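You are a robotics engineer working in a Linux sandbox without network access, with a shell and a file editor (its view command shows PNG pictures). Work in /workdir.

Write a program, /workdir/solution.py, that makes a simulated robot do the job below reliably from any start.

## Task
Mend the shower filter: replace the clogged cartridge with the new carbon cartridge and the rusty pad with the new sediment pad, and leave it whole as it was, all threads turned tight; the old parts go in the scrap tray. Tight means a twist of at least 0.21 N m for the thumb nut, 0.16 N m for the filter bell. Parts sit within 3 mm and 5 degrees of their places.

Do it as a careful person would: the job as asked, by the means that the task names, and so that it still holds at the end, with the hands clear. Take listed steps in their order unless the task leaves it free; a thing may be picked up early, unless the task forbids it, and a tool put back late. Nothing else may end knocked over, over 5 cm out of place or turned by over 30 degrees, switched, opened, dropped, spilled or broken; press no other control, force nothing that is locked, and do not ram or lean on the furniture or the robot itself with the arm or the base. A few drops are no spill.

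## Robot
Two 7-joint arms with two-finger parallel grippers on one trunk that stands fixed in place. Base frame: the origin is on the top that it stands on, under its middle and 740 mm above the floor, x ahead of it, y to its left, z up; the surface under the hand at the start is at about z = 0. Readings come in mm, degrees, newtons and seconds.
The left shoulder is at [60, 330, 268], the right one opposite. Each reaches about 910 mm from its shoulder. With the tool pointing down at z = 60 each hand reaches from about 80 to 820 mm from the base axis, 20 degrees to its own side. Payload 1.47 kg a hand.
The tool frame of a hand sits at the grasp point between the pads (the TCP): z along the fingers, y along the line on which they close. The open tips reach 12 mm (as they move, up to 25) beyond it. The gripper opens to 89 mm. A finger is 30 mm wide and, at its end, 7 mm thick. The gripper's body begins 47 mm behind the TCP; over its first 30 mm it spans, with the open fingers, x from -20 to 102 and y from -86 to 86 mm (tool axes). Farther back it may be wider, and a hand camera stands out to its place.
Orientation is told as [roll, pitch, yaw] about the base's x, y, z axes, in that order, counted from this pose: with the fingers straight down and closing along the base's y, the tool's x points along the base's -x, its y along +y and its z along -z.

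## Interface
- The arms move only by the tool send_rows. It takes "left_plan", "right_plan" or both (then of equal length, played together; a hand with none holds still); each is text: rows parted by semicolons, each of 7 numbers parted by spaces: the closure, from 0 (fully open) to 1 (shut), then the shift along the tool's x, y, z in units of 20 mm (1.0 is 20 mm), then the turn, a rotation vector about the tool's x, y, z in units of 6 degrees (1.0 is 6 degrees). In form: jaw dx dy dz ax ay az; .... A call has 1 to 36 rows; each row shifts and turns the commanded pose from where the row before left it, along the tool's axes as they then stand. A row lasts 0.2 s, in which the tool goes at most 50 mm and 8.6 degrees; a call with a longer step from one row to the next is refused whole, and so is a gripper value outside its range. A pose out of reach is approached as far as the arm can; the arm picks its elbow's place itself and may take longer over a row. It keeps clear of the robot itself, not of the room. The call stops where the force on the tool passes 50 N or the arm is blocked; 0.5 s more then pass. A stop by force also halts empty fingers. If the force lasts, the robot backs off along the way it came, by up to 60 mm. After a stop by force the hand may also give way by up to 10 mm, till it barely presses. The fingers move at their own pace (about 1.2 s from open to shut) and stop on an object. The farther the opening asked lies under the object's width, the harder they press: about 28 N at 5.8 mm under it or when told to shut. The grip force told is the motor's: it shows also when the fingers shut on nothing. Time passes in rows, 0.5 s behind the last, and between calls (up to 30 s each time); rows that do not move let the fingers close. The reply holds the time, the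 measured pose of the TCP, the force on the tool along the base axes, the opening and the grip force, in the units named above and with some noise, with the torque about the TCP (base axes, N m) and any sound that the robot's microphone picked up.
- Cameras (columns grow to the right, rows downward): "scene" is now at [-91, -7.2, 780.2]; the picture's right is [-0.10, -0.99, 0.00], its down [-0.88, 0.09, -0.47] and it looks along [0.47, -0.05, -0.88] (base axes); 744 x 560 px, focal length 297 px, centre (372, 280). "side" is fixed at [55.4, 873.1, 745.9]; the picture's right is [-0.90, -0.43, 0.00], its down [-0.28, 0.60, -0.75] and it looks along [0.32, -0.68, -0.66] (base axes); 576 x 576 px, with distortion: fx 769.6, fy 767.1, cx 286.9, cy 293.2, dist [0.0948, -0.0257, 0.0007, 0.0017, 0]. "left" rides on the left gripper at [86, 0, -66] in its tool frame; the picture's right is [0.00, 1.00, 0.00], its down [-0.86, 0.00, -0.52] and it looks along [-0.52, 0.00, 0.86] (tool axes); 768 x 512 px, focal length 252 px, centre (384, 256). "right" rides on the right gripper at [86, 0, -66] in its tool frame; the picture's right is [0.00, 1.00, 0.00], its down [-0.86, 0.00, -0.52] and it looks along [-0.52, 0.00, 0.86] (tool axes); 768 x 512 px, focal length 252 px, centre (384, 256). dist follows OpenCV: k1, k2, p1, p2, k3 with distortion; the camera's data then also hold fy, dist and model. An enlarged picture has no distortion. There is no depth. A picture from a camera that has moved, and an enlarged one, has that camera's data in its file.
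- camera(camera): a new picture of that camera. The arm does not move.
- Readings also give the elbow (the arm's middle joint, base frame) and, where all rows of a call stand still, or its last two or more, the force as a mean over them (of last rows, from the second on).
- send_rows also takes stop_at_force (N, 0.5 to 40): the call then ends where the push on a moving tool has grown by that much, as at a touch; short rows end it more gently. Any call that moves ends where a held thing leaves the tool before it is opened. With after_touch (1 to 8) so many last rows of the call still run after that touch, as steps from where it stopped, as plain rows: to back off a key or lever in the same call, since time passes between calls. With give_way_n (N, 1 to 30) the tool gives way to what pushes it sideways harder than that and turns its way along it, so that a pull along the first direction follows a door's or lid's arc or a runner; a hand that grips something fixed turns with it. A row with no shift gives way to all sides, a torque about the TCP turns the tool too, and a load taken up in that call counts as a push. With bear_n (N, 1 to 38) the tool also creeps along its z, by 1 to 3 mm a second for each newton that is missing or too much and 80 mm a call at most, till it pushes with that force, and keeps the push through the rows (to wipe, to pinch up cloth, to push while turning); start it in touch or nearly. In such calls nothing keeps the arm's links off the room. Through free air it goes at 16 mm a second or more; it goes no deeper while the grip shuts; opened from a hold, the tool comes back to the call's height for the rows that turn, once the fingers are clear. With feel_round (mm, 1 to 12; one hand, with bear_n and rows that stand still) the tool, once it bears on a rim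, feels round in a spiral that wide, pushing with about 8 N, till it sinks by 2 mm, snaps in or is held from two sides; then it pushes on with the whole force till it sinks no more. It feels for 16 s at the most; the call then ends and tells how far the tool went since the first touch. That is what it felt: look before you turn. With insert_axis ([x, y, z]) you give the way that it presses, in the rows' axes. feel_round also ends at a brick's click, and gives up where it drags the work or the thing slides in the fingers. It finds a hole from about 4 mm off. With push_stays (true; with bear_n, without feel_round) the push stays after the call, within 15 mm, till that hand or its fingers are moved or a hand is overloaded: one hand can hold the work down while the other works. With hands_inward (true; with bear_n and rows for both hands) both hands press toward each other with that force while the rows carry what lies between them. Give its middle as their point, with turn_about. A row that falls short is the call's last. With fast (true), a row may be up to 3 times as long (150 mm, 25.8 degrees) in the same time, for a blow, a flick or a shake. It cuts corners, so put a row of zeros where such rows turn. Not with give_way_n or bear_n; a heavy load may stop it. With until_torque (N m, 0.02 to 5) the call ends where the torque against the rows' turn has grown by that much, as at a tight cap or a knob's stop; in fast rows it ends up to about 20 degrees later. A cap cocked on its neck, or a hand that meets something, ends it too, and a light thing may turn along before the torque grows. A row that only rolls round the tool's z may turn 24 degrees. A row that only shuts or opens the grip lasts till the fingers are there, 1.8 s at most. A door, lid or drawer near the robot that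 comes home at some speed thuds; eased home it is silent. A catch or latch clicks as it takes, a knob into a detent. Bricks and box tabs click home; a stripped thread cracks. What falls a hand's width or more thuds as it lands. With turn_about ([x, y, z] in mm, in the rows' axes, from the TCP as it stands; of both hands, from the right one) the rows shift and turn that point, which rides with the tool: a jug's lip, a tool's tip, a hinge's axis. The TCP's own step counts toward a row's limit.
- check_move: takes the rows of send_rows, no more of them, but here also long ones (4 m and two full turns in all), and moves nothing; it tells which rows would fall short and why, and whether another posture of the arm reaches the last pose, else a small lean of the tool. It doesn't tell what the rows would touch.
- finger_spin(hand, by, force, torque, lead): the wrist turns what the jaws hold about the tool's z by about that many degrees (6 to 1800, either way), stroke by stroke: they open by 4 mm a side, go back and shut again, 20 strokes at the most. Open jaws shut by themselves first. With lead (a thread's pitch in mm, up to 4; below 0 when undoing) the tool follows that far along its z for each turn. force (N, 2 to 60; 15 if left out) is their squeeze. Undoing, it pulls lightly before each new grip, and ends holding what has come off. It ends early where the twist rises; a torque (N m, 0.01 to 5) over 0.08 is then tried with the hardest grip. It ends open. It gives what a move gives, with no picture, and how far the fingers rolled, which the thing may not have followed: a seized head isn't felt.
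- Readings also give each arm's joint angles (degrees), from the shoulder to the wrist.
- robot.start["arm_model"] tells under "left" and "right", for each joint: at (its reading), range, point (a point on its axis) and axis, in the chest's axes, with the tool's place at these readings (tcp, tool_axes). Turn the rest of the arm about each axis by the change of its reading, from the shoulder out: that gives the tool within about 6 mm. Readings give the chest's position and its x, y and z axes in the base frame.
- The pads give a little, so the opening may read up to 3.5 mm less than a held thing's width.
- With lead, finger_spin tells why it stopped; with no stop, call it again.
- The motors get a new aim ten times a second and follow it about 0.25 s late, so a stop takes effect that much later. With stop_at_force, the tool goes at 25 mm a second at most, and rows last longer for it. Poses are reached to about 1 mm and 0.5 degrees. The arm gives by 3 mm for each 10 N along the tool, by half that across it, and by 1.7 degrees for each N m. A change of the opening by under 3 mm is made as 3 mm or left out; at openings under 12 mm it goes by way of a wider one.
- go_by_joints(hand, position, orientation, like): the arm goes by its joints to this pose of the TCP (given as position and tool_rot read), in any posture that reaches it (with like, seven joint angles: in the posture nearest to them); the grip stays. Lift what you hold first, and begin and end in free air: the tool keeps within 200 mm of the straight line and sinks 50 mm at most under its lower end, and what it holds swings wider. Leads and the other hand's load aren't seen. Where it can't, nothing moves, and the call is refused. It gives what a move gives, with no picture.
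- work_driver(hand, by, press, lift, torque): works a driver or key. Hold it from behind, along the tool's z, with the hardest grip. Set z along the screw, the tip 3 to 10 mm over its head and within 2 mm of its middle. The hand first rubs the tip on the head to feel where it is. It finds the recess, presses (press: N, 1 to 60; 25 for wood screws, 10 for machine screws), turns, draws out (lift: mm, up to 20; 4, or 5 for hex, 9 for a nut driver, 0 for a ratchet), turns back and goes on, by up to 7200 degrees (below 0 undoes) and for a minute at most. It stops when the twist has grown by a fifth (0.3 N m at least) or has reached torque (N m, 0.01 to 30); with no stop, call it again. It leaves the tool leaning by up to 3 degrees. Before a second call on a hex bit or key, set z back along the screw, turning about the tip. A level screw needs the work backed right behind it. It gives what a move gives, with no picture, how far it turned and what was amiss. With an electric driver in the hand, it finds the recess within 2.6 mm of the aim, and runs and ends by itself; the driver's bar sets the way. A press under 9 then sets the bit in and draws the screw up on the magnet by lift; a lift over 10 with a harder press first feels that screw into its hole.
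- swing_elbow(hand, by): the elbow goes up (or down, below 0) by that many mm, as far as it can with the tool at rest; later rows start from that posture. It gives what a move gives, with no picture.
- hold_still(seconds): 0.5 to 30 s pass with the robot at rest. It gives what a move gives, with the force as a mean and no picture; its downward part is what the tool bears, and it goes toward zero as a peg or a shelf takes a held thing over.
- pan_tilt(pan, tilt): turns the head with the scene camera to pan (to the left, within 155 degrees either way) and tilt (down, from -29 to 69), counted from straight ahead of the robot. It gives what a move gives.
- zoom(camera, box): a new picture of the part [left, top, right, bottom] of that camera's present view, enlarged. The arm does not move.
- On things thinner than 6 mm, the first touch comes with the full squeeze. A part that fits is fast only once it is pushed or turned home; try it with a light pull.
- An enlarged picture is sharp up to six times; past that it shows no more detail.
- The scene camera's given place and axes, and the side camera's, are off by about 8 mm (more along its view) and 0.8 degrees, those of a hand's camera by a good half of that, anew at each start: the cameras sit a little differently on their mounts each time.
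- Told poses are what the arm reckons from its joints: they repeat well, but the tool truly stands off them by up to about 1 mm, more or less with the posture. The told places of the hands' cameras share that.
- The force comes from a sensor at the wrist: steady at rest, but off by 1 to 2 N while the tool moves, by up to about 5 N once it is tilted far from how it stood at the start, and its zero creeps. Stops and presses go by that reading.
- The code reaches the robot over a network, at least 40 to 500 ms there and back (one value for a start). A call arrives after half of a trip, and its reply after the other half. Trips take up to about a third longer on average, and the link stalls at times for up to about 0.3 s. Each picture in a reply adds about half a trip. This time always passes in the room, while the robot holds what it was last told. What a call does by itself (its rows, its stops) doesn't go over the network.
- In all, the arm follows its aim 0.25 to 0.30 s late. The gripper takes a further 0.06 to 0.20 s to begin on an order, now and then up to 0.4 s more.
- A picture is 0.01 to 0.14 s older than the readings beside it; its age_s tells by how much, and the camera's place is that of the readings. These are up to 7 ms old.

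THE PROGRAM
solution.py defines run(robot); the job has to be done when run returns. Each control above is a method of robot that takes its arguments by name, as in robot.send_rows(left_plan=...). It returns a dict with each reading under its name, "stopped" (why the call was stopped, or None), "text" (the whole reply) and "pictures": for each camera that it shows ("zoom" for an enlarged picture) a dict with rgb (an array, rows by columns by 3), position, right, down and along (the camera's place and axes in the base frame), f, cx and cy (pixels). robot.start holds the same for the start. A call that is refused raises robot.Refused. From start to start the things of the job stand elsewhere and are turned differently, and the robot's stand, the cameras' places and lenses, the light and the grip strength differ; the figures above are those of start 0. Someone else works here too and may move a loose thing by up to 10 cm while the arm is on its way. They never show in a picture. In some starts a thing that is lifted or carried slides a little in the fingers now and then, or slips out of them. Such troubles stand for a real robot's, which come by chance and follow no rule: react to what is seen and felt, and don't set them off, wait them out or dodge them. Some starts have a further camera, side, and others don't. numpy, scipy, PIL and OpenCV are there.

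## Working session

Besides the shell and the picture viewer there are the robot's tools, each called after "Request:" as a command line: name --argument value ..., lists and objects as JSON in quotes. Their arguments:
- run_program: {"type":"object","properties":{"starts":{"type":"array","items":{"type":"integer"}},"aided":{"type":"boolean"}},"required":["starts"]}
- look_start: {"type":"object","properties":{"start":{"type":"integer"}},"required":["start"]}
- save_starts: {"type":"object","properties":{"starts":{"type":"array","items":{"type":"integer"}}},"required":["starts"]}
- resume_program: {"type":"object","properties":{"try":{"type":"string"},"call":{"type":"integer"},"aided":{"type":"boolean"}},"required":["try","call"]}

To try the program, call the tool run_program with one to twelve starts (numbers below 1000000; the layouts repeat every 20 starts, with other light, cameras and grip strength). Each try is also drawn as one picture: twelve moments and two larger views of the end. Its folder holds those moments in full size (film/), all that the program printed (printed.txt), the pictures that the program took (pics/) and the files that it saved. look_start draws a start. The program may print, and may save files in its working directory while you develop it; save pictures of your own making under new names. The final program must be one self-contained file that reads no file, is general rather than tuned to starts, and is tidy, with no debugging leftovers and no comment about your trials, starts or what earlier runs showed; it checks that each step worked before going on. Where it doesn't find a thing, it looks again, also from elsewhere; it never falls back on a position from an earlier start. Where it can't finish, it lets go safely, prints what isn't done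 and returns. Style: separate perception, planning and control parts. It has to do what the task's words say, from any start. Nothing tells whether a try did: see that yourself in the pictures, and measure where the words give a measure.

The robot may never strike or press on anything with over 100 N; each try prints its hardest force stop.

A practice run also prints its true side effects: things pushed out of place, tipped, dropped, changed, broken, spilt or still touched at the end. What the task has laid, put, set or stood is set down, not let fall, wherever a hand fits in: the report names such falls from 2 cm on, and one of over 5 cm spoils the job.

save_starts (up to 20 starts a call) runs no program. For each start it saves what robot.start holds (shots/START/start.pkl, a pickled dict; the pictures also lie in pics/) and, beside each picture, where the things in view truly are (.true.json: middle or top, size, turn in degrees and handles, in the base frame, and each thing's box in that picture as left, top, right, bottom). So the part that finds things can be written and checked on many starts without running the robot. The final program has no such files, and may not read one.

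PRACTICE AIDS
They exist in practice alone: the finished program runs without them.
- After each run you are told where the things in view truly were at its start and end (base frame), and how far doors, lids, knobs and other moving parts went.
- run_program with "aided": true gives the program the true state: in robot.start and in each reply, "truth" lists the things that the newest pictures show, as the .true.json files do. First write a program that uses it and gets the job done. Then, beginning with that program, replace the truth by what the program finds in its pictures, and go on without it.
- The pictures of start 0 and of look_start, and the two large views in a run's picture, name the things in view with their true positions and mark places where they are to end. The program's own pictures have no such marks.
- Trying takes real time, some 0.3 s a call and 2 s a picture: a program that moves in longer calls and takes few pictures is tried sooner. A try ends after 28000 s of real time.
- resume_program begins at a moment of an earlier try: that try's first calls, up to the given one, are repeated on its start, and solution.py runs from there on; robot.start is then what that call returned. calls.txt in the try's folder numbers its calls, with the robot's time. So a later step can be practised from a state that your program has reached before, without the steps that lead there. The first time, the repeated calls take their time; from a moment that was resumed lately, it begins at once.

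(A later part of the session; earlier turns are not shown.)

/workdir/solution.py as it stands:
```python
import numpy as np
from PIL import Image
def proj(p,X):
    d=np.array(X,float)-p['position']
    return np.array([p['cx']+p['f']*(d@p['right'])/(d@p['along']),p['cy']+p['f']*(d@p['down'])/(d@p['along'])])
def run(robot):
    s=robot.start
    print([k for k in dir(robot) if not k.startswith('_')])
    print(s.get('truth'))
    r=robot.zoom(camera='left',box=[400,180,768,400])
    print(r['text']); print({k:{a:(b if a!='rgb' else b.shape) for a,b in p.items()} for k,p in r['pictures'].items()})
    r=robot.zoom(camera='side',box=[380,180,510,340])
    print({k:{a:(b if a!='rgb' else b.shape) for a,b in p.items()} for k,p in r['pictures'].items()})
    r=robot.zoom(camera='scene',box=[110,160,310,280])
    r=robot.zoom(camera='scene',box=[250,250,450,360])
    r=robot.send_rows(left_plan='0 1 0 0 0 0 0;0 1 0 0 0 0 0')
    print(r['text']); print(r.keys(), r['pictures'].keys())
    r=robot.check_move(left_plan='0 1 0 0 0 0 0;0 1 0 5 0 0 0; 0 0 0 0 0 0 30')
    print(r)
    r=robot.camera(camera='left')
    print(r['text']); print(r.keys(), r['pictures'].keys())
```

Request:
run_program --starts '[0]' --aided true

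```text
start 0: the program ran to its end; ended at 2 s after 7 calls; force stops 0; side effects: none; picture: runs/002_start0/film.png
truly, at the start (base frame, mm): filter head middle [205.0, 23.0, 64.0], turned -45.0 degrees; new carbon cartridge middle [231.0, 246.0, 27.0], turned -54.0 degrees; mineral ring middle [205.0, 23.0, 96.0], turned -45.0 degrees; new sediment pad middle [322.0, 256.0, 14.0], turned 78.0 degrees; thumb nut middle [205.0, 23.0, 123.0], turned -45.0 degrees; filter bell middle [205.0, 23.0, 102.0], turned -45.0 degrees; clogged cartridge middle [205.0, 23.0, 67.0], turned -45.0 degrees; rusty pad middle [205.0, 23.0, 110.0], turned -45.0 degrees; scrap top [285.0, -145.0, 4.0], turned -90.0 degrees; scrap tray middle [285.0, -145.0, 15.0], turned -90.0 degrees; yellow t-shirt middle [470.0, -46.0, 28.0], its own corners (two of the hem, then the upper outer ends) [[407.0, -28.0, 2.0], [436.0, -115.0, 2.0], [466.0, -142.0, 1.0], [426.0, 36.0, 1.0]], the middle of its top edge [570.0, -67.0, 2.0], 20% lying open; spares board middle [294.0, 211.0, 4.0], turned -77.0 degrees; folded blue t-shirt middle [467.0, -375.0, 31.0], turned -89.0 degrees; folded blue t-shirt middle [477.0, -370.0, 10.0], turned -91.0 degrees; shower filter leaflet middle [509.0, 392.0, 133.0], turned -93.0 degrees
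truly, at the end (base frame, mm): filter head middle [205.0, 23.0, 64.0], turned -45.0 degrees; new carbon cartridge middle [231.0, 246.0, 27.0], turned -54.0 degrees; mineral ring middle [205.0, 23.0, 96.0], turned -45.0 degrees; new sediment pad middle [322.0, 256.0, 14.0], turned 78.0 degrees; thumb nut middle [205.0, 23.0, 123.0], turned -45.0 degrees; filter bell middle [205.0, 23.0, 102.0], turned -45.0 degrees; clogged cartridge middle [205.0, 23.0, 67.0], turned -45.0 degrees; rusty pad middle [205.0, 23.0, 110.0], turned -45.0 degrees; scrap top [285.0, -145.0, 4.0], turned -90.0 degrees; scrap tray middle [285.0, -145.0, 15.0], turned -90.0 degrees; yellow t-shirt middle [470.0, -46.0, 28.0], its own corners (two of the hem, then the upper outer ends) [[407.0, -28.0, 2.0], [436.0, -115.0, 2.0], [466.0, -142.0, 1.0], [426.0, 36.0, 1.0]], the middle of its top edge [570.0, -67.0, 2.0], 20% lying open; spares board middle [294.0, 211.0, 4.0], turned -77.0 degrees; folded blue t-shirt middle [467.0, -375.0, 31.0], turned -89.0 degrees; folded blue t-shirt middle [477.0, -370.0, 10.0], turned -91.0 degrees; shower filter leaflet middle [509.0, 392.0, 133.0], turned -93.0 degrees
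2, 7 at its end (1 is at the shoulder); short by 1.0 mm and 56.0 degrees; another posture of the arm reaches the last pose)', 'truth': [{'name': 'filter head', 'centre': [205.0, 23.0, 64.0], 'size': [120.0, 84.0, 128.0], 'yaw': -45.0, 'tilt': 0, 'foot_top_z': [0.0, 128.0]}, {'name': 'new carbon cartridge', 'centre': [231.0, 246.0, 27.0], 'size': [50.0, 48.0, 42.0], 'yaw': -54.0, 'tilt': 16, 'foot_top_z': [-2.0, 56.0]}, {'name': 'mineral ring', 'centre': [205.0, 23.0, 96.0], 'size': [50.0, 48.0, 16.0], 'yaw': -45.0, 'tilt': 0, 'foot_top_z': [88.0, 104.0]}, {'name': 'new sediment pad', 'centre': [322.0, 256.0, 14.0], 'size': [50.0, 48.0, 12.0], 'yaw': 78.0, 'tilt': 0, 'foot_top_z': [8.0, 20.0]}, {'name': 'thumb nut', 'centre': [205.0, 23.0, 123.0], 'size': [30.0, 30.0, 14.0], 'yaw': -45.0, 'tilt': 0, 'foot_top_z': [116.0, 130.0]}, {'name': 'filter bell', 'centre': [205.0, 23.0, 102.0], 'size': [68.0, 66.0, 131.0], 'yaw': -45.0, 'tilt': 0, 'foot_top_z': [36.0, 167.0]}, {'name': 'clogged cartridge', 'centre': [205.0, 23.0, 67.0], 'size': [50.0, 48.0, 42.0], 'yaw': -45.0, 'tilt': 0, 'foot_top_z': [46.0, 88.0]}, {'name': 'rusty pad', 'centre': [205.0, 23.0, 110.0], 'size': [50.0, 48.0, 12.0], 'yaw': -45.0, 'tilt': 0, 'foot_top_z': [104.0, 116.0]}, {'name': 'scrap', 'top': [285.0, -145.0, 4.0], 'size': [154.0, 114.0], 'yaw': -90.0}, {'name': 'scrap tray', 'centre': [285.0, -145.0, 15.0], 'size': [160.0, 120.0, 30.0], 'yaw': -90.0, 'tilt': 0, 'foot_top_z': [0.0, 30.0]}, {'name': 'yellow t-shirt', 'centre': [470.0, -46.0, 28.0], 'corners': [[379.0, 32.0, 13.0], [454.0, -156.0, 11.0], [587.0, -94.0, 7.0], [475.0, 54.0, 38.0]], 'top_z': 73.0, 'own_corners': [[407.0, -28.0, 2.0], [436.0, -115.0, 2.0], [466.0, -142.0, 1.0], [426.0, 36.0, 1.0]], 'lies_open': 0.2, 'neck': [570.0, -67.0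, 2.0]}, {'name': 'spares board', 'centre': [294.0, 211.0, 4.0], 'size': [170.0, 90.0, 8.0], 'yaw': -77.0, 'tilt': 0, 'foot_top_z': [0.0, 8.0]}, {'name': 'folded blue t-shirt', 'centre': [467.0, -375.0, 31.0], 'size': [189.0, 229.0, 21.0], 'yaw': -89.0, 'tilt': 0, 'foot_top_z': [21.0, 42.0]}, {'name': 'folded blue t-shirt', 'centre': [477.0, -370.0, 10.0], 'size': [189.0, 229.0, 21.0], 'yaw': -91.0, 'tilt': 0, 'foot_top_z': [-2.0, 22.0]}, {'name': 'shower filter leaflet', 'centre': [509.0, 392.0, 133.0], 'size': [420.0, 193.0, 265.0], 'yaw': -93.0, 'tilt': 0, 'foot_top_z': [0.0, 265.0]}], 'pictures': {}}
taken
dict_keys(['stopped', 'text', 'taken', 'truth', 'pictures']) dict_keys(['left'])
```

```bash
cd /workdir; ls -R runs/002_start0; cut -c1-900 runs/002_start0/printed.txt; cat runs/002_start0/calls.txt
```

```text
runs/002_start0:
calls.txt
film
film.png
pics
printed.txt
solution.py

runs/002_start0/film:
00_0s.png
01_0s.png
02_0s.png
03_0s.png
04_0s.png
05_0s.png
06_2s.png
07_2s.png
08_2s.png
09_2s.png
10_2s.png
11_2s.png

runs/002_start0/pics:
000_left.json
000_left.png
000_right.json
000_right.png
000_scene.json
000_scene.png
000_side.json
000_side.png
001_zoom.json
001_zoom.png
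002_zoom.json
002_zoom.png
003_zoom.json
003_zoom.png
004_zoom.json
004_zoom.png
007_left.json
007_left.png
['Refused', 'start']
[{'name': 'filter head', 'centre': [205.0, 23.0, 64.0], 'size': [120.0, 84.0, 128.0], 'yaw': -45.0, 'tilt': 0, 'foot_top_z': [0.0, 128.0]}, {'name': 'new carbon cartridge', 'centre': [231.0, 246.0, 27.0], 'size': [50.0, 48.0, 42.0], 'yaw': -54.0, 'tilt': 16, 'foot_top_z': [-2.0, 56.0]}, {'name': 'mineral ring', 'centre': [205.0, 23.0, 96.0], 'size': [50.0, 48.0, 16.0], 'yaw': -45.0, 'tilt': 0, 'foot_top_z': [88.0, 104.0]}, {'name': 'new sediment pad', 'centre': [322.0, 256.0, 14.0], 'size': [50.0, 48.0, 12.0], 'yaw': 78.0, 'tilt': 0, 'foot_top_z': [8.0, 20.0]}, {'name': 'thumb nut', 'centre': [205.0, 23.0, 123.0], 'size': [30.0, 30.0, 14.0], 'yaw': -45.0, 'tilt': 0, 'foot_top_z': [116.0, 130.0]}, {'name': 'filter bell', 'centre': [205.0, 23.0, 102.0], 'size': [68.0, 66.0, 131.0], 'yaw': -45.0, 'tilt': 0, 'foot_top_z': [36.0, 167.0]}, {'name': 'clogged cartridge', 'centre': [205.0, 23.0, 
2.09 times; it has an f, cx and cy of its own
{'zoom': {'position': array([279.4, 139.5, 438.8]), 'right': array([6.e-04, 1.e+00, 1.e-04]), 'down': array([ 8.560e-01, -6.000e-04,  5.169e-01]), 'along': array([ 5.169e-01, -2.000e-04, -8.560e-01]), 'f': 526.0, 'cx': -33.4, 'cy': 185.0, 'age_s': 0.032, 'rgb': (512, 768, 3)}}
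{'zoom': {'position': array([ 55.4, 873.1, 745.9]), 'right': array([-0.9026, -0.4305,  0.    ]), 'down': array([-0.2841,  0.5956, -0.7514]), 'along': array([ 0.3234, -0.6782, -0.6599]), 'f': 2769.5, 'cx': -276.7, 'cy': 407.3, 'age_s': 0.034, 'rgb': (576, 576, 3)}}
t: 1.7
left_position: [325.9, 140.2, 371.5]
left_tool_rot: [0.0, -0.1, 0.1]
left_contact_force: [-0.1, 0.1, 0.1]
left_ft_torque: [0.0, -0.01, -0.01]
left_grip_width: 88.7
left_grip_force: 0.0
left_joint angles: [60.2, -30.4, -17.4, 120.0, -8.8, 89.2, -134.8]
left_elbow: [21.0, 428.9, 546.0]
right_position: [364.3, -144.3, 322.8]
right_tool_rot: [0.2, 0.0, 0.0]
right_contact_force: [0.0, 0.1, -0.1]
right_ft_torque: [-0.02, 0.0, 0.0]
right_grip_width: 88.7
right_grip_force: 0.1
right_joint angles: [61.7, -26.7, -24.0, 124.4, -10.6, 80.3, -138.2]
right_elbow: [37.1, -418.0, 551.1]
left joints allow a turn about the tool's z of: [110.0, -360.0]
chest position: [-0.0, -0.0, 268.0]
chest axes: [[1.0, 0.0, 0.0], [0.0, 1.0, 0.0], [0.0, 0.0, 1.0]]
head pan, tilt: [-6.0, 61.9]
dict_keys(['stopped', 'text', 't', 'left_position', 'left_tool_rot', 'left_contact_force', 'left_ft_torque', 'left_grip_width', 'left_grip_force', 'left_joint angles', 'left_elbow', 'right_position', 'right_tool_rot', 'right_contact_force', 'right_ft_torque', 'right_grip_width', 'right_grip_force', 'right_joint angles', 'right_elbow', "left joints allow a turn about the tool's z of", 'chest position', 'chest axes', 'head pan, tilt', 'truth', 'pictures']) dict_keys([])
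{'stopped': None, 'text': 'left hand would fall short: row 3 (row 3: joint 1, 2, 7 at its end (1 is at the shoulder); short by 1.0 mm and 56.0 degrees; another posture of the arm reaches the last pose)', 'left hand would fall short': 'row 3 (row 3: joint 1, 2, 7 at its end (1 is at the shoulder); short by 1.0 mm and 56.0 degrees; another posture of the arm reaches the last pose)', 'truth': [{'name': 'filter head', 'centre': [205.0, 23.0, 64.0], 'size': [120.0, 84.0, 128.0], 'yaw': -45.0, 'tilt': 0, 'foot_top_z': [0.0, 128.0]}, {'name': 'new carbon cartridge', 'centre': [231.0, 246.0, 27.0], 'size': [50.0, 48.0, 42.0], 'yaw': -54.0, 'tilt': 16, 'foot_top_z': [-2.0, 56.0]}, {'name': 'mineral ring', 'centre': [205.0, 23.0, 96.0], 'size': [50.0, 48.0, 16.0], 'yaw': -45.0, 'tilt': 0, 'foot_top_z': [88.0, 104.0]}, {'name': 'new sediment pad', 'centre': [322.0, 256.0, 14.0], 'size': [50.0, 48.0
taken
dict_keys(['stopped', 'text', 'taken', 'truth', 'pictures']) dict_keys(['left'])
1 0.1 s zoom
2 0.3 s zoom
3 0.4 s zoom
4 0.6 s zoom
5 1.7 s send_rows
6 1.8 s check_move
7 1.9 s camera
```

View /workdir/runs/002_start0/pics/003_zoom.png

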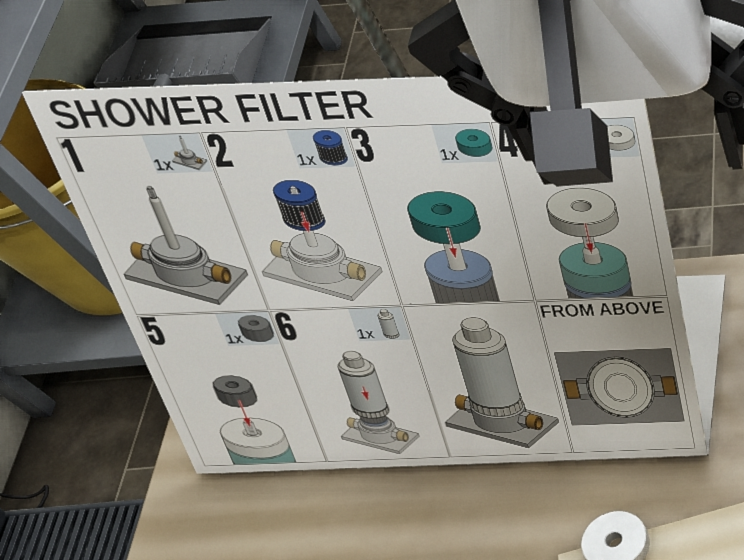

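View /workdir/runs/002_start0/pics/002_zoom.png

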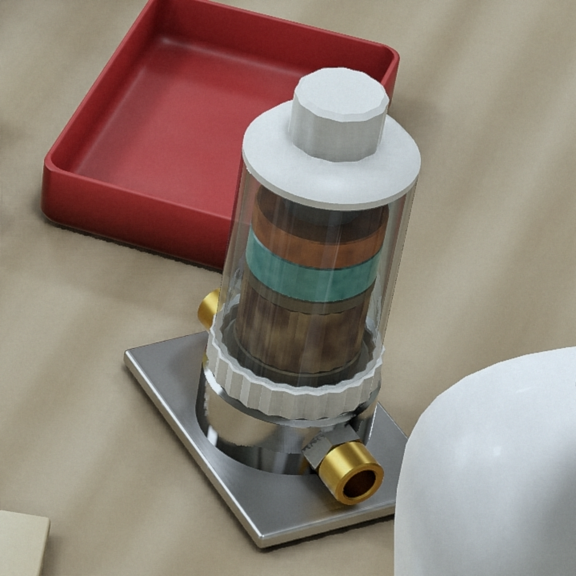

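View /workdir/runs/002_start0/pics/004_zoom.png

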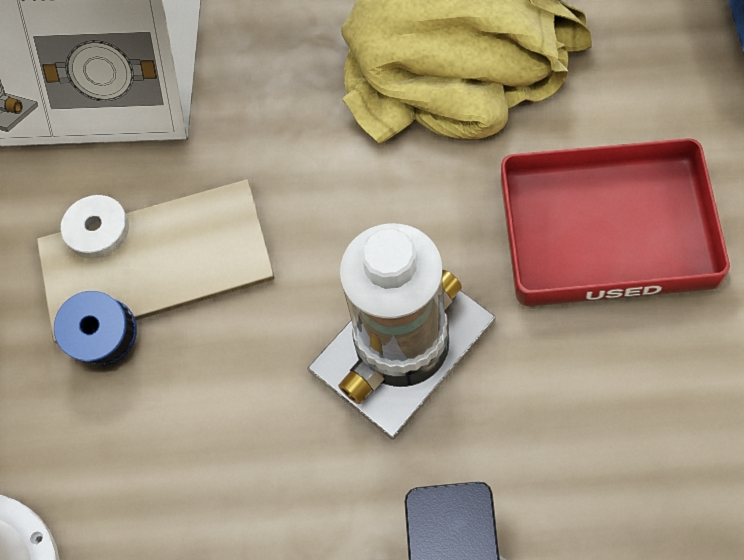

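View /workdir/runs/002_start0/film.png

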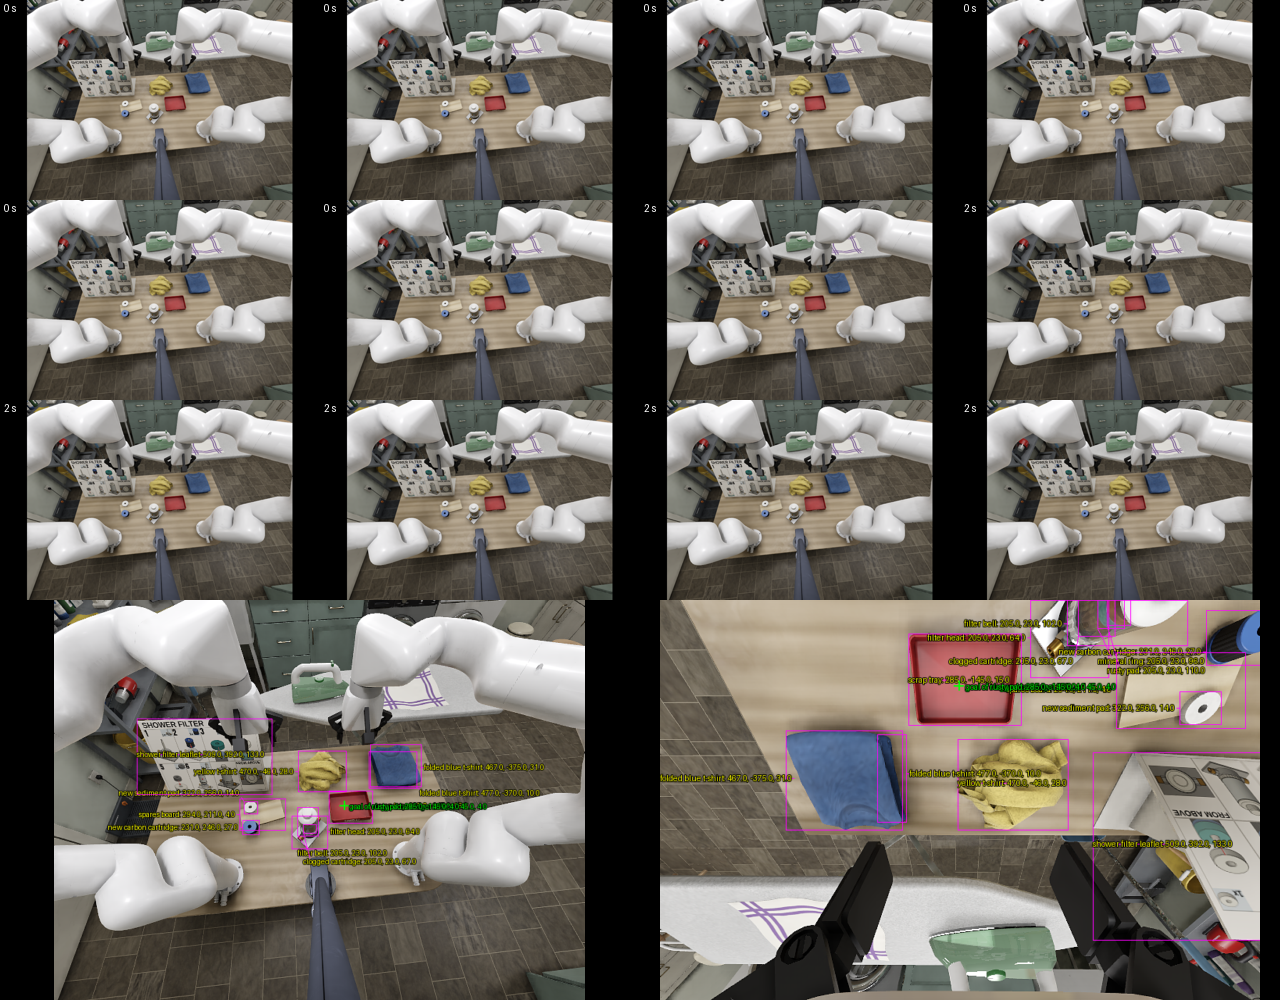

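```bash
mkdir -p /workdir/dev && cd /workdir && cat > dev/lib0.py <<'E'
import numpy as np, math, pickle
from scipy.spatial.transform import Rotation as Rot
R0=np.diag([-1.,1,-1])
def rpy2R(r): return Rot.from_euler('xyz',r,degrees=True).as_matrix()@R0
def down(yaw): return rpy2R([0,0,yaw])
class Bot:
    def __init__(s,robot):
        s.r=robot; s.last=robot.start; s.jaw={h:(0.0 if robot.start[h+'_grip_width']>85 else 1.0) for h in('left','right')}; s.truth={}
        s.upd(robot.start)
    def upd(s,r):
        if 'left_position' in r: s.last=r
        for t in r.get('truth',[]): s.truth[t['name']]=t
    def call(s,name,h=None,tag='',**k):
        r=getattr(s.r,name)(**k); s.upd(r)
        if h and h+'_position' in r:
            std={'t','stopped','text','truth','pictures','chest position','chest axes','head pan, tilt'}
            ex={a:b for a,b in r.items() if a not in std and not a.startswith(('left_','right_'))}
            print(f"{tag or name} t={r['t']} p={r[h+'_position']} r={r[h+'_tool_rot']} F={r[h+'_contact_force']} T={r[h+'_ft_torque']} w={r[h+'_grip_width']} g={r[h+'_grip_force']} stop={r['stopped']} {ex}")
        return r
    def pose(s,h): return np.array(s.last[h+'_position'],float),rpy2R(s.last[h+'_tool_rot'])
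    def rows(s,h,p,R,step=45,turn=8,jaw=None):
        p0,Ra=s.pose(h); jaw=s.jaw[h] if jaw is None else jaw
        rv=Rot.from_matrix(Ra.T@R).as_rotvec(); d=np.array(p,float)-p0
        n=max(1,math.ceil(np.linalg.norm(d)/step),math.ceil(np.degrees(np.linalg.norm(rv))/turn))
        out=[]
        for i in range(n):
            Ri=Ra@Rot.from_rotvec(rv*i/n).as_matrix()
            out.append([jaw,*(Ri.T@d/n/20),*(np.degrees(rv)/n/6)])
        return out
    def txt(s,rows): return ';'.join(' '.join(f'{v:.4f}' for v in r) for r in rows)
    def send(s,h,rows,tag='',**k):
        s.jaw[h]=rows[-1][0]
        return s.call('send_rows',h,tag,**{h+'_plan':s.txt(rows)},**k)
    def move(s,h,p,R=None,step=45,turn=8,jaw=None,tag='move',**k):
        if R is None: R=s.pose(h)[1]
        rows=s.rows(h,p,R,step,turn,jaw)
        for i in range(0,len(rows),36): r=s.send(h,rows[i:i+36],tag,**k)
        return r
    def grip(s,h,jaw): return s.send(h,[[jaw,0,0,0,0,0,0]],f'grip{jaw:.2f}')
    def cam(s,c): return s.call('camera',camera=c)['pictures'][c]
    def zoom(s,c,box): return s.call('zoom',camera=c,box=[int(b) for b in box])['pictures']['zoom']
    def show(s,*names):
        for n in names:
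            t=s.truth.get(n)
            if t: print('   T',n,t['centre'],t['yaw'],t['tilt'],t['foot_top_z'])
def proj(p,X):
    d=np.array(X,float)-p['position']
    return np.array([p['cx']+p['f']*(d@p['right'])/(d@p['along']),p['cy']+p['f']*(d@p['down'])/(d@p['along'])])
E
cat > dev/e1.py <<'E'
def run(robot):
    b=Bot(robot); h='left'
    x,y,_=b.truth['filter head']['centre']
    b.move(h,[x,y,300],down(0)); b.cam(h)
    b.move(h,[x,y,230],down(0)); b.cam(h)
    for j in (0.2,0.4,0.5,0.6,0.8,1.0,0.3): b.grip(h,j)
    b.move(h,[x,y,176],down(0),step=20); b.cam(h)
    b.move(h,[x,y,176],down(0),step=20)
    b.grip(h,1); b.cam(h)
    b.call('hold_still',h,seconds=0.5)
    b.show('filter bell','filter head')
    for i in range(4):
        b.send(h,[[1,0,0,0,0,0,-1]]*2,'turn'); b.cam('scene'); b.show('filter bell','filter head')
    for i in range(4):
        r=b.call('finger_spin',h,hand=h,by=-180,lead=-2,force=25); b.cam('scene'); b.show('filter bell','filter head')
    print(r['text'])
    b.cam(h)
E
cat dev/lib0.py dev/e1.py > solution.py
```

```text
(no output)
```

Request:
run_program --starts '[0]' --aided true

```text
start 0: the program ran to its end; ended at 98 s after 34 calls; force stops 0; side effects: none; picture: runs/003_start0/film.png
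truly, at the start (base frame, mm): filter head middle [205.0, 23.0, 64.0], turned -45.0 degrees; new carbon cartridge middle [231.0, 246.0, 27.0], turned -54.0 degrees; mineral ring middle [205.0, 23.0, 96.0], turned -45.0 degrees; new sediment pad middle [322.0, 256.0, 14.0], turned 78.0 degrees; thumb nut middle [205.0, 23.0, 123.0], turned -45.0 degrees; filter bell middle [205.0, 23.0, 102.0], turned -45.0 degrees; clogged cartridge middle [205.0, 23.0, 67.0], turned -45.0 degrees; rusty pad middle [205.0, 23.0, 110.0], turned -45.0 degrees; scrap top [285.0, -145.0, 4.0], turned -90.0 degrees; scrap tray middle [285.0, -145.0, 15.0], turned -90.0 degrees; yellow t-shirt middle [470.0, -46.0, 28.0], its own corners (two of the hem, then the upper outer ends) [[407.0, -28.0, 2.0], [436.0, -115.0, 2.0], [466.0, -142.0, 1.0], [426.0, 36.0, 1.0]], the middle of its top edge [570.0, -67.0, 2.0], 20% lying open; spares board middle [294.0, 211.0, 4.0], turned -77.0 degrees; folded blue t-shirt middle [467.0, -375.0, 31.0], turned -89.0 degrees; folded blue t-shirt middle [477.0, -370.0, 10.0], turned -91.0 degrees; shower filter leaflet middle [509.0, 392.0, 133.0], turned -93.0 degrees
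truly, at the end (base frame, mm): filter head middle [205.0, 23.0, 64.0], turned -45.0 degrees; new carbon cartridge middle [231.0, 246.0, 27.0], turned -54.0 degrees; mineral ring middle [205.0, 23.0, 96.0], turned -45.0 degrees; new sediment pad middle [322.0, 256.0, 14.0], turned 78.0 degrees; thumb nut middle [205.0, 23.0, 123.0], turned -45.0 degrees; filter bell middle [205.0, 23.0, 107.0], turned 4.0 degrees; clogged cartridge middle [205.0, 23.0, 67.0], turned -45.0 degrees; rusty pad middle [205.0, 23.0, 110.0], turned -45.0 degrees; scrap top [285.0, -145.0, 4.0], turned -90.0 degrees; scrap tray middle [285.0, -145.0, 15.0], turned -90.0 degrees; spares board middle [294.0, 211.0, 4.0], turned -77.0 degrees; yellow t-shirt middle [470.0, -46.0, 28.0], its own corners (two of the hem, then the upper outer ends) [[407.0, -28.0, 2.0], [436.0, -115.0, 2.0], [466.0, -142.0, 1.0], [426.0, 36.0, 1.0]], the middle of its top edge [570.0, -67.0, 2.0], 20% lying open; folded blue t-shirt middle [467.0, -375.0, 31.0], turned -89.0 degrees; folded blue t-shirt middle [477.0, -370.0, 10.0], turned -91.0 degrees
, 0.6] T=[-0.08, 0.0, -0.01] w=34.0 g=27.4 stop=None {"left joints allow a turn about the tool's z of": [150.0, -300.0]}
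   T filter bell [205.0, 23.0, 102.0] -9.0 0 [36.0, 167.0]
   T filter head [205.0, 23.0, 64.0] -45.0 0 [0.0, 128.0]
turn t=23.1 p=[204.9, 23.3, 176.6] r=[0.0, 0.0, 48.2] F=[0.6, 0.0, 0.2] T=[-0.02, 0.06, 0.01] w=34.0 g=28.0 stop=None {"left joints allow a turn about the tool's z of": [160.0, -290.0]}
   T filter bell [205.0, 23.0, 102.0] 4.0 0 [36.0, 167.0]
   T filter head [205.0, 23.0, 64.0] -45.0 0 [0.0, 128.0]
finger_spin t=33.9 p=[205.0, 23.4, 178.0] r=[0.1, 0.0, -132.0] F=[-0.1, 0.4, 0.1] T=[-0.06, -0.02, 0.0] w=50.8 g=0.0 stop=None {'fingers rolled': -180.0, 'strokes': 2}
   T filter bell [205.0, 23.0, 103.0] -177.0 0 [38.0, 169.0]
   T filter head [205.0, 23.0, 64.0] -45.0 0 [0.0, 128.0]
finger_spin t=55.1 p=[204.8, 22.9, 179.2] r=[0.0, 0.0, -132.2] F=[0.3, 0.3, 0.3] T=[-0.05, 0.03, 0.0] w=50.8 g=0.0 stop=None {'fingers rolled': -180.0, 'strokes': 3}
   T filter bell [205.0, 23.0, 104.0] 3.0 0 [39.0, 170.0]
   T filter head [205.0, 23.0, 64.0] -45.0 0 [0.0, 128.0]
finger_spin t=76.4 p=[205.1, 23.4, 180.7] r=[0.0, 0.0, -132.0] F=[0.0, -0.1, 0.2] T=[0.01, 0.0, -0.01] w=50.8 g=0.1 stop=None {'fingers rolled': -180.0, 'strokes': 3}
   T filter bell [205.0, 23.0, 106.0] -176.0 0 [40.0, 171.0]
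   T filter head [205.0, 23.0, 64.0] -45.0 0 [0.0, 128.0]
finger_spin t=97.7 p=[204.7, 23.3, 182.1] r=[0.0, 0.0, -131.8] F=[0.0, 0.4, 0.0] T=[-0.05, 0.01, 0.0] w=50.8 g=0.1 stop=None {'fingers rolled': -180.0, 'strokes': 3}
   T filter bell [205.0, 23.0, 107.0] 4.0 0 [41.0, 172.0]
   T filter head [205.0, 23.0, 64.0] -45.0 0 [0.0, 128.0]
t: 97.7
left_position: [204.7, 23.3, 182.1]
left_tool_rot: [0.0, 0.0, -131.8]
left_contact_force: [0.0, 0.4, 0.0]
left_mean force: [0.08, 0.18, 0.11]
left_ft_torque: [-0.05, 0.01, 0.0]
left_grip_width: 50.8
left_grip_force: 0.1
left_joint angles: [23.0, -28.9, 39.1, 146.1, 20.9, 58.8, 95.5]
left_elbow: [-49.9, 341.1, 544.0]
right_position: [364.3, -144.3, 322.8]
right_tool_rot: [0.2, 0.0, 0.0]
right_contact_force: [-0.1, -0.2, 0.1]
right_mean force: [-0.11, -0.12, 0.11]
right_ft_torque: [0.03, -0.03, 0.0]
right_grip_width: 88.7
right_grip_force: 0.1
right_joint angles: [61.7, -26.7, -24.0, 124.4, -10.6, 80.3, -138.2]
right_elbow: [37.2, -418.0, 550.9]
chest position: [-0.0, -0.0, 268.0]
chest axes: [[1.0, 0.0, 0.0], [0.0, 1.0, 0.0], [0.0, 0.0, 1.0]]
head pan, tilt: [-6.0, 61.9]
fingers rolled: -180.0
strokes: 3
```

```bash
cd /workdir; head -24 runs/003_start0/printed.txt | sed "s/{\"left joints allow a turn about the tool's z of\": /{/" ; ls runs/003_start0/pics | grep png | tr '\n' ' '
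cat > dev/mont.py <<'E'
import sys
from PIL import Image
out=sys.argv[1]; cols=int(sys.argv[2]); scale=float(sys.argv[3]); fs=sys.argv[4:]
ims=[Image.open(f).convert('RGB') for f in fs]
ims=[im.resize((int(im.width*scale),int(im.height*scale)),Image.LANCZOS) for im in ims]
w=max(i.width for i in ims); h=max(i.height for i in ims)
o=Image.new('RGB',(cols*w,((len(ims)+cols-1)//cols)*h))
for k,im in enumerate(ims): o.paste(im,((k%cols)*w,(k//cols)*h))
o.save(out)
E
python3 dev/mont.py v/a.png 2 1 $(ls runs/003_start0/pics/*left.png | sed -n 2,5p)
```

```text
move t=2.4 p=[205.6, 22.7, 300.2] r=[0.0, 0.0, 0.0] F=[-0.1, 0.4, 0.3] T=[-0.06, -0.02, 0.0] w=88.7 g=0.0 stop=None {[120.0, -340.0]}
move t=3.7 p=[205.0, 23.3, 230.3] r=[0.0, 0.0, 0.0] F=[0.3, 0.2, 0.2] T=[-0.03, 0.04, 0.0] w=88.7 g=0.0 stop=None {[120.0, -340.0]}
grip0.20 t=5.9 p=[205.1, 22.4, 230.3] r=[0.0, 0.0, 0.0] F=[0.2, 0.2, 0.2] T=[-0.02, 0.04, 0.0] w=70.7 g=0.0 stop=None {[120.0, -340.0]}
grip0.40 t=7.1 p=[205.1, 22.4, 230.3] r=[0.0, 0.0, 0.0] F=[0.1, 0.0, 0.2] T=[0.0, 0.01, 0.0] w=52.9 g=0.1 stop=None {[120.0, -340.0]}
grip0.50 t=8.2 p=[205.1, 22.4, 230.3] r=[0.0, 0.0, 0.0] F=[0.0, 0.1, 0.1] T=[-0.01, 0.0, 0.0] w=44.9 g=0.2 stop=None {[120.0, -340.0]}
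grip0.60 t=9.4 p=[205.1, 22.4, 230.2] r=[0.0, 0.0, 0.0] F=[0.1, 0.1, 0.4] T=[-0.01, 0.01, 0.0] w=36.0 g=0.0 stop=None {[120.0, -340.0]}
grip0.80 t=10.6 p=[205.1, 22.4, 230.2] r=[0.0, 0.0, 0.0] F=[-0.1, 0.2, 0.2] T=[-0.03, -0.01, 0.0] w=18.0 g=0.0 stop=None {[120.0, -340.0]}
grip1.00 t=11.8 p=[205.1, 22.4, 230.2] r=[0.0, 0.0, 0.0] F=[0.2, -0.1, 0.2] T=[0.01, 0.02, 0.0] w=0.0 g=22.5 stop=None {[120.0, -340.0]}
grip0.30 t=13.6 p=[205.1, 22.4, 230.2] r=[0.0, 0.0, 0.0] F=[0.2, 0.4, 0.1] T=[-0.06, 0.02, 0.0] w=62.1 g=0.1 stop=None {[120.0, -340.0]}
move t=14.9 p=[204.9, 22.8, 175.0] r=[0.0, 0.0, 0.0] F=[0.2, 0.2, 0.2] T=[-0.04, 0.03, 0.0] w=62.1 g=0.0 stop=None {[110.0, -340.0]}
move t=15.8 p=[204.8, 23.1, 176.3] r=[0.0, 0.0, 0.0] F=[0.3, 0.3, 0.1] T=[-0.05, 0.04, 0.0] w=62.1 g=0.0 stop=None {[110.0, -340.0]}
grip1.00 t=17.3 p=[204.8, 23.4, 176.3] r=[0.0, 0.0, 0.0] F=[0.2, 0.5, 0.3] T=[-0.01, 0.01, 0.0] w=34.0 g=28.0 stop=None {[110.0, -340.0]}
hold_still t=18.5 p=[204.8, 23.4, 176.3] r=[0.0, 0.0, 0.0] F=[0.3, 0.6, 0.3] T=[-0.04, 0.03, 0.01] w=34.0 g=27.5 stop=None {}
   T filter bell [205.0, 23.0, 102.0] -45.0 0 [36.0, 167.0]
   T filter head [205.0, 23.0, 64.0] -45.0 0 [0.0, 128.0]
turn t=19.6 p=[204.8, 23.4, 176.4] r=[0.0, 0.0, 11.5] F=[0.0, 0.1, 0.2] T=[-0.01, 0.0, -0.21] w=34.0 g=28.1 stop=None {[80.0, -330.0]}
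   T filter bell [205.0, 23.0, 102.0] -33.0 0 [36.0, 167.0]
   T filter head [205.0, 23.0, 64.0] -45.0 0 [0.0, 128.0]
turn t=20.7 p=[204.9, 23.4, 176.4] r=[0.0, 0.0, 23.8] F=[-0.1, 0.0, 0.5] T=[-0.01, -0.03, -0.05] w=34.0 g=27.9 stop=None {[90.0, -320.0]}
   T filter bell [205.0, 23.0, 102.0] -21.0 0 [36.0, 167.0]
   T filter head [205.0, 23.0, 64.0] -45.0 0 [0.0, 128.0]
turn t=21.9 p=[204.9, 23.4, 176.5] r=[0.0, 0.0, 35.9] F=[-0.3, 0.3, 0.6] T=[-0.08, 0.0, -0.01] w=34.0 g=27.4 stop=None {[150.0, -300.0]}
   T filter bell [205.0, 23.0, 102.0] -9.0 0 [36.0, 167.0]
   T filter head [205.0, 23.0, 64.0] -45.0 0 [0.0, 128.0]
000_left.png 000_right.png 000_scene.png 000_side.png 002_left.png 004_left.png 015_left.png 019_left.png 022_scene.png 024_scene.png 026_scene.png 028_scene.png 031_scene.png 034_scene.png 037_scene.png 040_scene.png 041_left.png 
```

View /workdir/v/a.png

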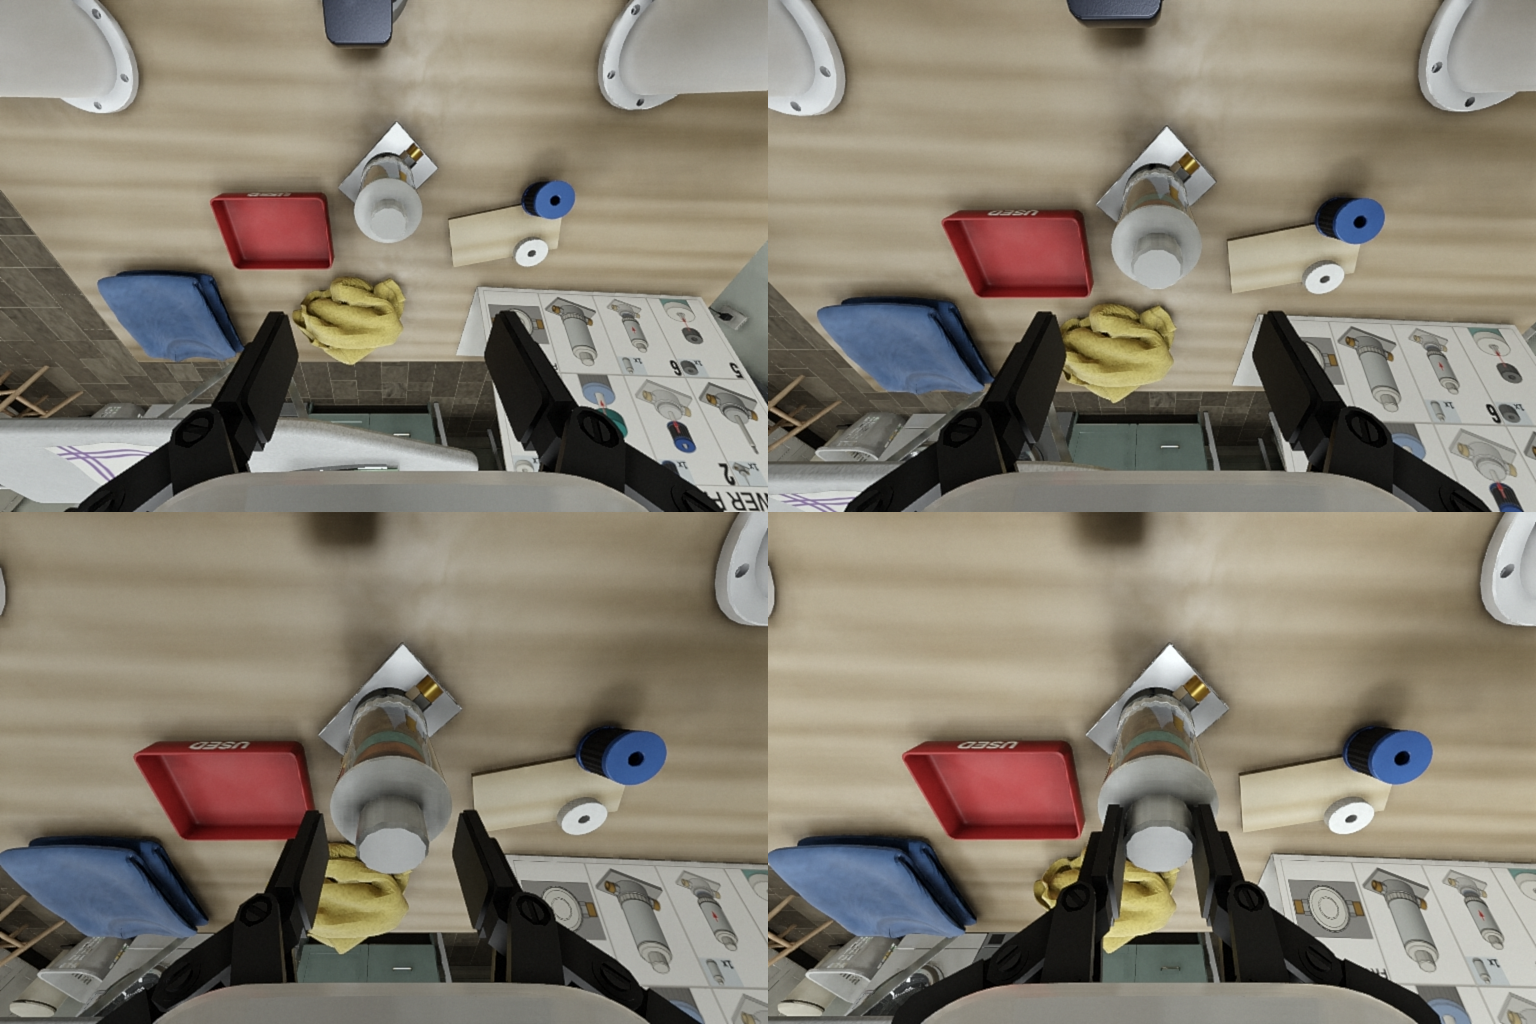

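```bash
cd /workdir; sed -i "s/ex={a:b for a,b in r.items() if a not in std and not a.startswith(('left_','right_'))}/ex={a:b for a,b in r.items() if a not in std and not a.startswith(('left_','right_','left j','right j'))}/; s/w={r\[h+'_grip_width'\]}/j7={r[h+'_joint angles'][6]} w={r[h+'_grip_width']}/" dev/lib0.py
cat > dev/e2.py <<'E'
def run(robot):
    b=Bot(robot); h='left'; b.jaw[h]=0.43
    x,y=205,23
    for i in range(6):
        r=b.call('finger_spin',h,hand=h,by=-180,lead=-2.5,force=25); b.cam('scene'); b.show('filter bell')
        if r[h+'_grip_force']>5: break
    print(r['text'][-300:])
    b.jaw[h]=1
    b.cam(h)
    b.call('hold_still',h,seconds=1)
    p,R=b.pose(h)
    b.move(h,p+[0,0,20],step=5,stop_at_force=8); b.cam('scene'); b.show('filter bell')
    b.move(h,[x,y,300],step=20); b.cam('scene'); b.show('filter bell')
    b.move(h,[x,y,300],down(0),turn=8); b.cam(h)
    b.call('hold_still',h,seconds=1)
    b.zoom('side',[380,120,540,340])
    b.move(h,[120,150,300],down(0)); b.zoom('scene',[320,270,400,350])
    b.move(h,[120,150,170],down(0))
    b.move(h,[120,150,130],down(0),step=5,stop_at_force=4); b.cam('scene'); b.show('filter bell')
    b.grip(h,0.3); b.move(h,[120,150,250]); b.cam('scene'); b.show('filter bell')
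    b.move(h,[x,y,200],down(0)); b.cam(h); b.zoom(h,[284,130,484,330])
    b.zoom('side',[400,200,500,340])
E
cat dev/lib0.py dev/e2.py > solution.py; tail -3 runs/003_start0/calls.txt
```

```text
32 97.7 s finger_spin
33 97.8 s camera
34 97.9 s camera
```

Request:
resume_program --try "003_start0" --call 34 --aided true

```text
start 0: the program ran to its end; ended at 179 s after 28 calls; force stops 0; side effects: none; picture: runs/004_start0/film.png
truly, at the start (base frame, mm): filter head middle [205.0, 23.0, 64.0], turned -45.0 degrees; new carbon cartridge middle [231.0, 246.0, 27.0], turned -54.0 degrees; mineral ring middle [205.0, 23.0, 96.0], turned -45.0 degrees; new sediment pad middle [322.0, 256.0, 14.0], turned 78.0 degrees; thumb nut middle [205.0, 23.0, 123.0], turned -45.0 degrees; filter bell middle [205.0, 23.0, 102.0], turned -45.0 degrees; clogged cartridge middle [205.0, 23.0, 67.0], turned -45.0 degrees; rusty pad middle [205.0, 23.0, 110.0], turned -45.0 degrees; scrap top [285.0, -145.0, 4.0], turned -90.0 degrees; scrap tray middle [285.0, -145.0, 15.0], turned -90.0 degrees; yellow t-shirt middle [470.0, -46.0, 28.0], its own corners (two of the hem, then the upper outer ends) [[407.0, -28.0, 2.0], [436.0, -115.0, 2.0], [466.0, -142.0, 1.0], [426.0, 36.0, 1.0]], the middle of its top edge [570.0, -67.0, 2.0], 20% lying open; spares board middle [294.0, 211.0, 4.0], turned -77.0 degrees; folded blue t-shirt middle [467.0, -375.0, 31.0], turned -89.0 degrees; folded blue t-shirt middle [477.0, -370.0, 10.0], turned -91.0 degrees; shower filter leaflet middle [509.0, 392.0, 133.0], turned -93.0 degrees
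truly, at the end (base frame, mm): filter head middle [205.0, 23.0, 64.0], turned -45.0 degrees; new carbon cartridge middle [231.0, 246.0, 27.0], turned -54.0 degrees; mineral ring middle [205.0, 23.0, 96.0], turned -45.0 degrees; new sediment pad middle [322.0, 256.0, 14.0], turned 78.0 degrees; thumb nut middle [205.0, 23.0, 123.0], turned -45.0 degrees; filter bell middle [120.0, 150.0, 66.0], turned -33.0 degrees; clogged cartridge middle [205.0, 23.0, 67.0], turned -45.0 degrees; rusty pad middle [205.0, 23.0, 110.0], turned -45.0 degrees; scrap top [285.0, -145.0, 4.0], turned -90.0 degrees; spares board middle [294.0, 211.0, 4.0], turned -77.0 degrees; scrap tray middle [285.0, -145.0, 15.0], turned -90.0 degrees; yellow t-shirt middle [470.0, -46.0, 28.0], its own corners (two of the hem, then the upper outer ends) [[407.0, -28.0, 2.0], [436.0, -115.0, 2.0], [466.0, -142.0, 1.0], [426.0, 36.0, 1.0]], the middle of its top edge [570.0, -67.0, 2.0], 20% lying open; folded blue t-shirt middle [467.0, -375.0, 31.0], turned -89.0 degrees; folded blue t-shirt middle [477.0, -370.0, 10.0], turned -91.0 degrees
5.0 0 [69.0, 200.0]
move t=165.6 p=[205.8, 23.7, 300.0] r=[0.4, -0.3, -131.2] F=[0.1, 0.3, -1.1] T=[-0.05, 0.01, -0.01] j7=94.8 w=33.7 g=27.4 stop=None {}
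   T filter bell [206.0, 24.0, 224.0] -171.0 0 [158.0, 290.0]
move t=169.6 p=[204.8, 22.3, 299.4] r=[0.2, -0.1, -14.5] F=[0.5, 0.5, -1.2] T=[-0.08, 0.08, 0.0] j7=175.3 w=33.7 g=27.4 stop=None {'left hand out of reach, approached as far as the arm can': "row 16 (row 16: the arm would meet the robot's body; short by 0.0 mm and 7.0 degrees)"}
hold_still t=171.4 p=[204.5, 22.5, 299.5] r=[0.2, -0.1, -14.6] F=[0.3, 0.4, -1.1] T=[-0.06, 0.04, 0.0] j7=175.3 w=33.7 g=27.3 stop=None {}
move t=173.0 p=[119.1, 150.0, 299.3] r=[-0.3, 0.2, 0.0] F=[0.5, 0.4, -0.9] T=[-0.04, 0.07, -0.01] j7=167.4 w=33.7 g=27.8 stop=None {}
move t=174.2 p=[120.1, 150.1, 256.9] r=[-0.3, 0.2, 0.0] F=[0.2, 0.1, -1.0] T=[-0.02, 0.03, -0.01] j7=167.7 w=33.7 g=28.3 stop=None {'left hand out of reach, approached as far as the arm can': "row 2 (row 2: the arm would meet the robot's body; short by 43.0 mm and 0.0 degrees)"}
move t=175.0 p=[120.2, 150.0, 256.3] r=[-0.3, 0.2, -0.1] F=[0.2, -0.1, -0.8] T=[0.01, 0.02, -0.01] j7=167.7 w=33.7 g=27.5 stop=None {'left hand out of reach, approached as far as the arm can': "row 1 (row 1: the arm would meet the robot's body; short by 4.0 mm and 0.0 degrees)"}
   T filter bell [119.0, 149.0, 180.0] -37.0 1 [115.0, 246.0]
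grip0.30 t=176.6 p=[120.2, 149.9, 256.3] r=[0.2, 0.2, 0.0] F=[0.3, 0.3, -0.1] T=[-0.04, 0.04, 0.0] j7=167.7 w=62.7 g=0.1 stop=None {'heard': 'thud'}
move t=177.3 p=[120.2, 149.9, 256.3] r=[0.2, 0.2, 0.0] F=[0.2, 0.1, 0.2] T=[-0.02, 0.02, -0.01] j7=167.7 w=62.7 g=0.1 stop=stopped in row 1 (left hand): the arm was blocked (arm near the robot's body); the commanded pose is now the measured one {'stops so far': 1, 'stopped in row 1 (left hand)': "the arm was blocked (arm near the robot's body); the commanded pose is now the measured one"}
   T filter bell [120.0, 150.0, 66.0] -33.0 0 [0.0, 131.0]
move t=178.8 p=[123.2, 140.3, 253.7] r=[-0.7, -0.3, -1.5] F=[0.3, 0.2, 0.3] T=[-0.04, 0.04, -0.01] j7=157.2 w=62.7 g=0.1 stop=stopped in row 2 (left hand): the arm was blocked (forearm on the robot's body); the commanded pose is now the measured one {'the left forearm leant on something, up to 41 N': '', 'hardest press of base, trunk or arm so far': '37 N', 'stops so far': 2, 'stopped in row 2 (left hand)': "the arm was blocked (forearm on the robot's body); the commanded pose is now the measured one"}
```

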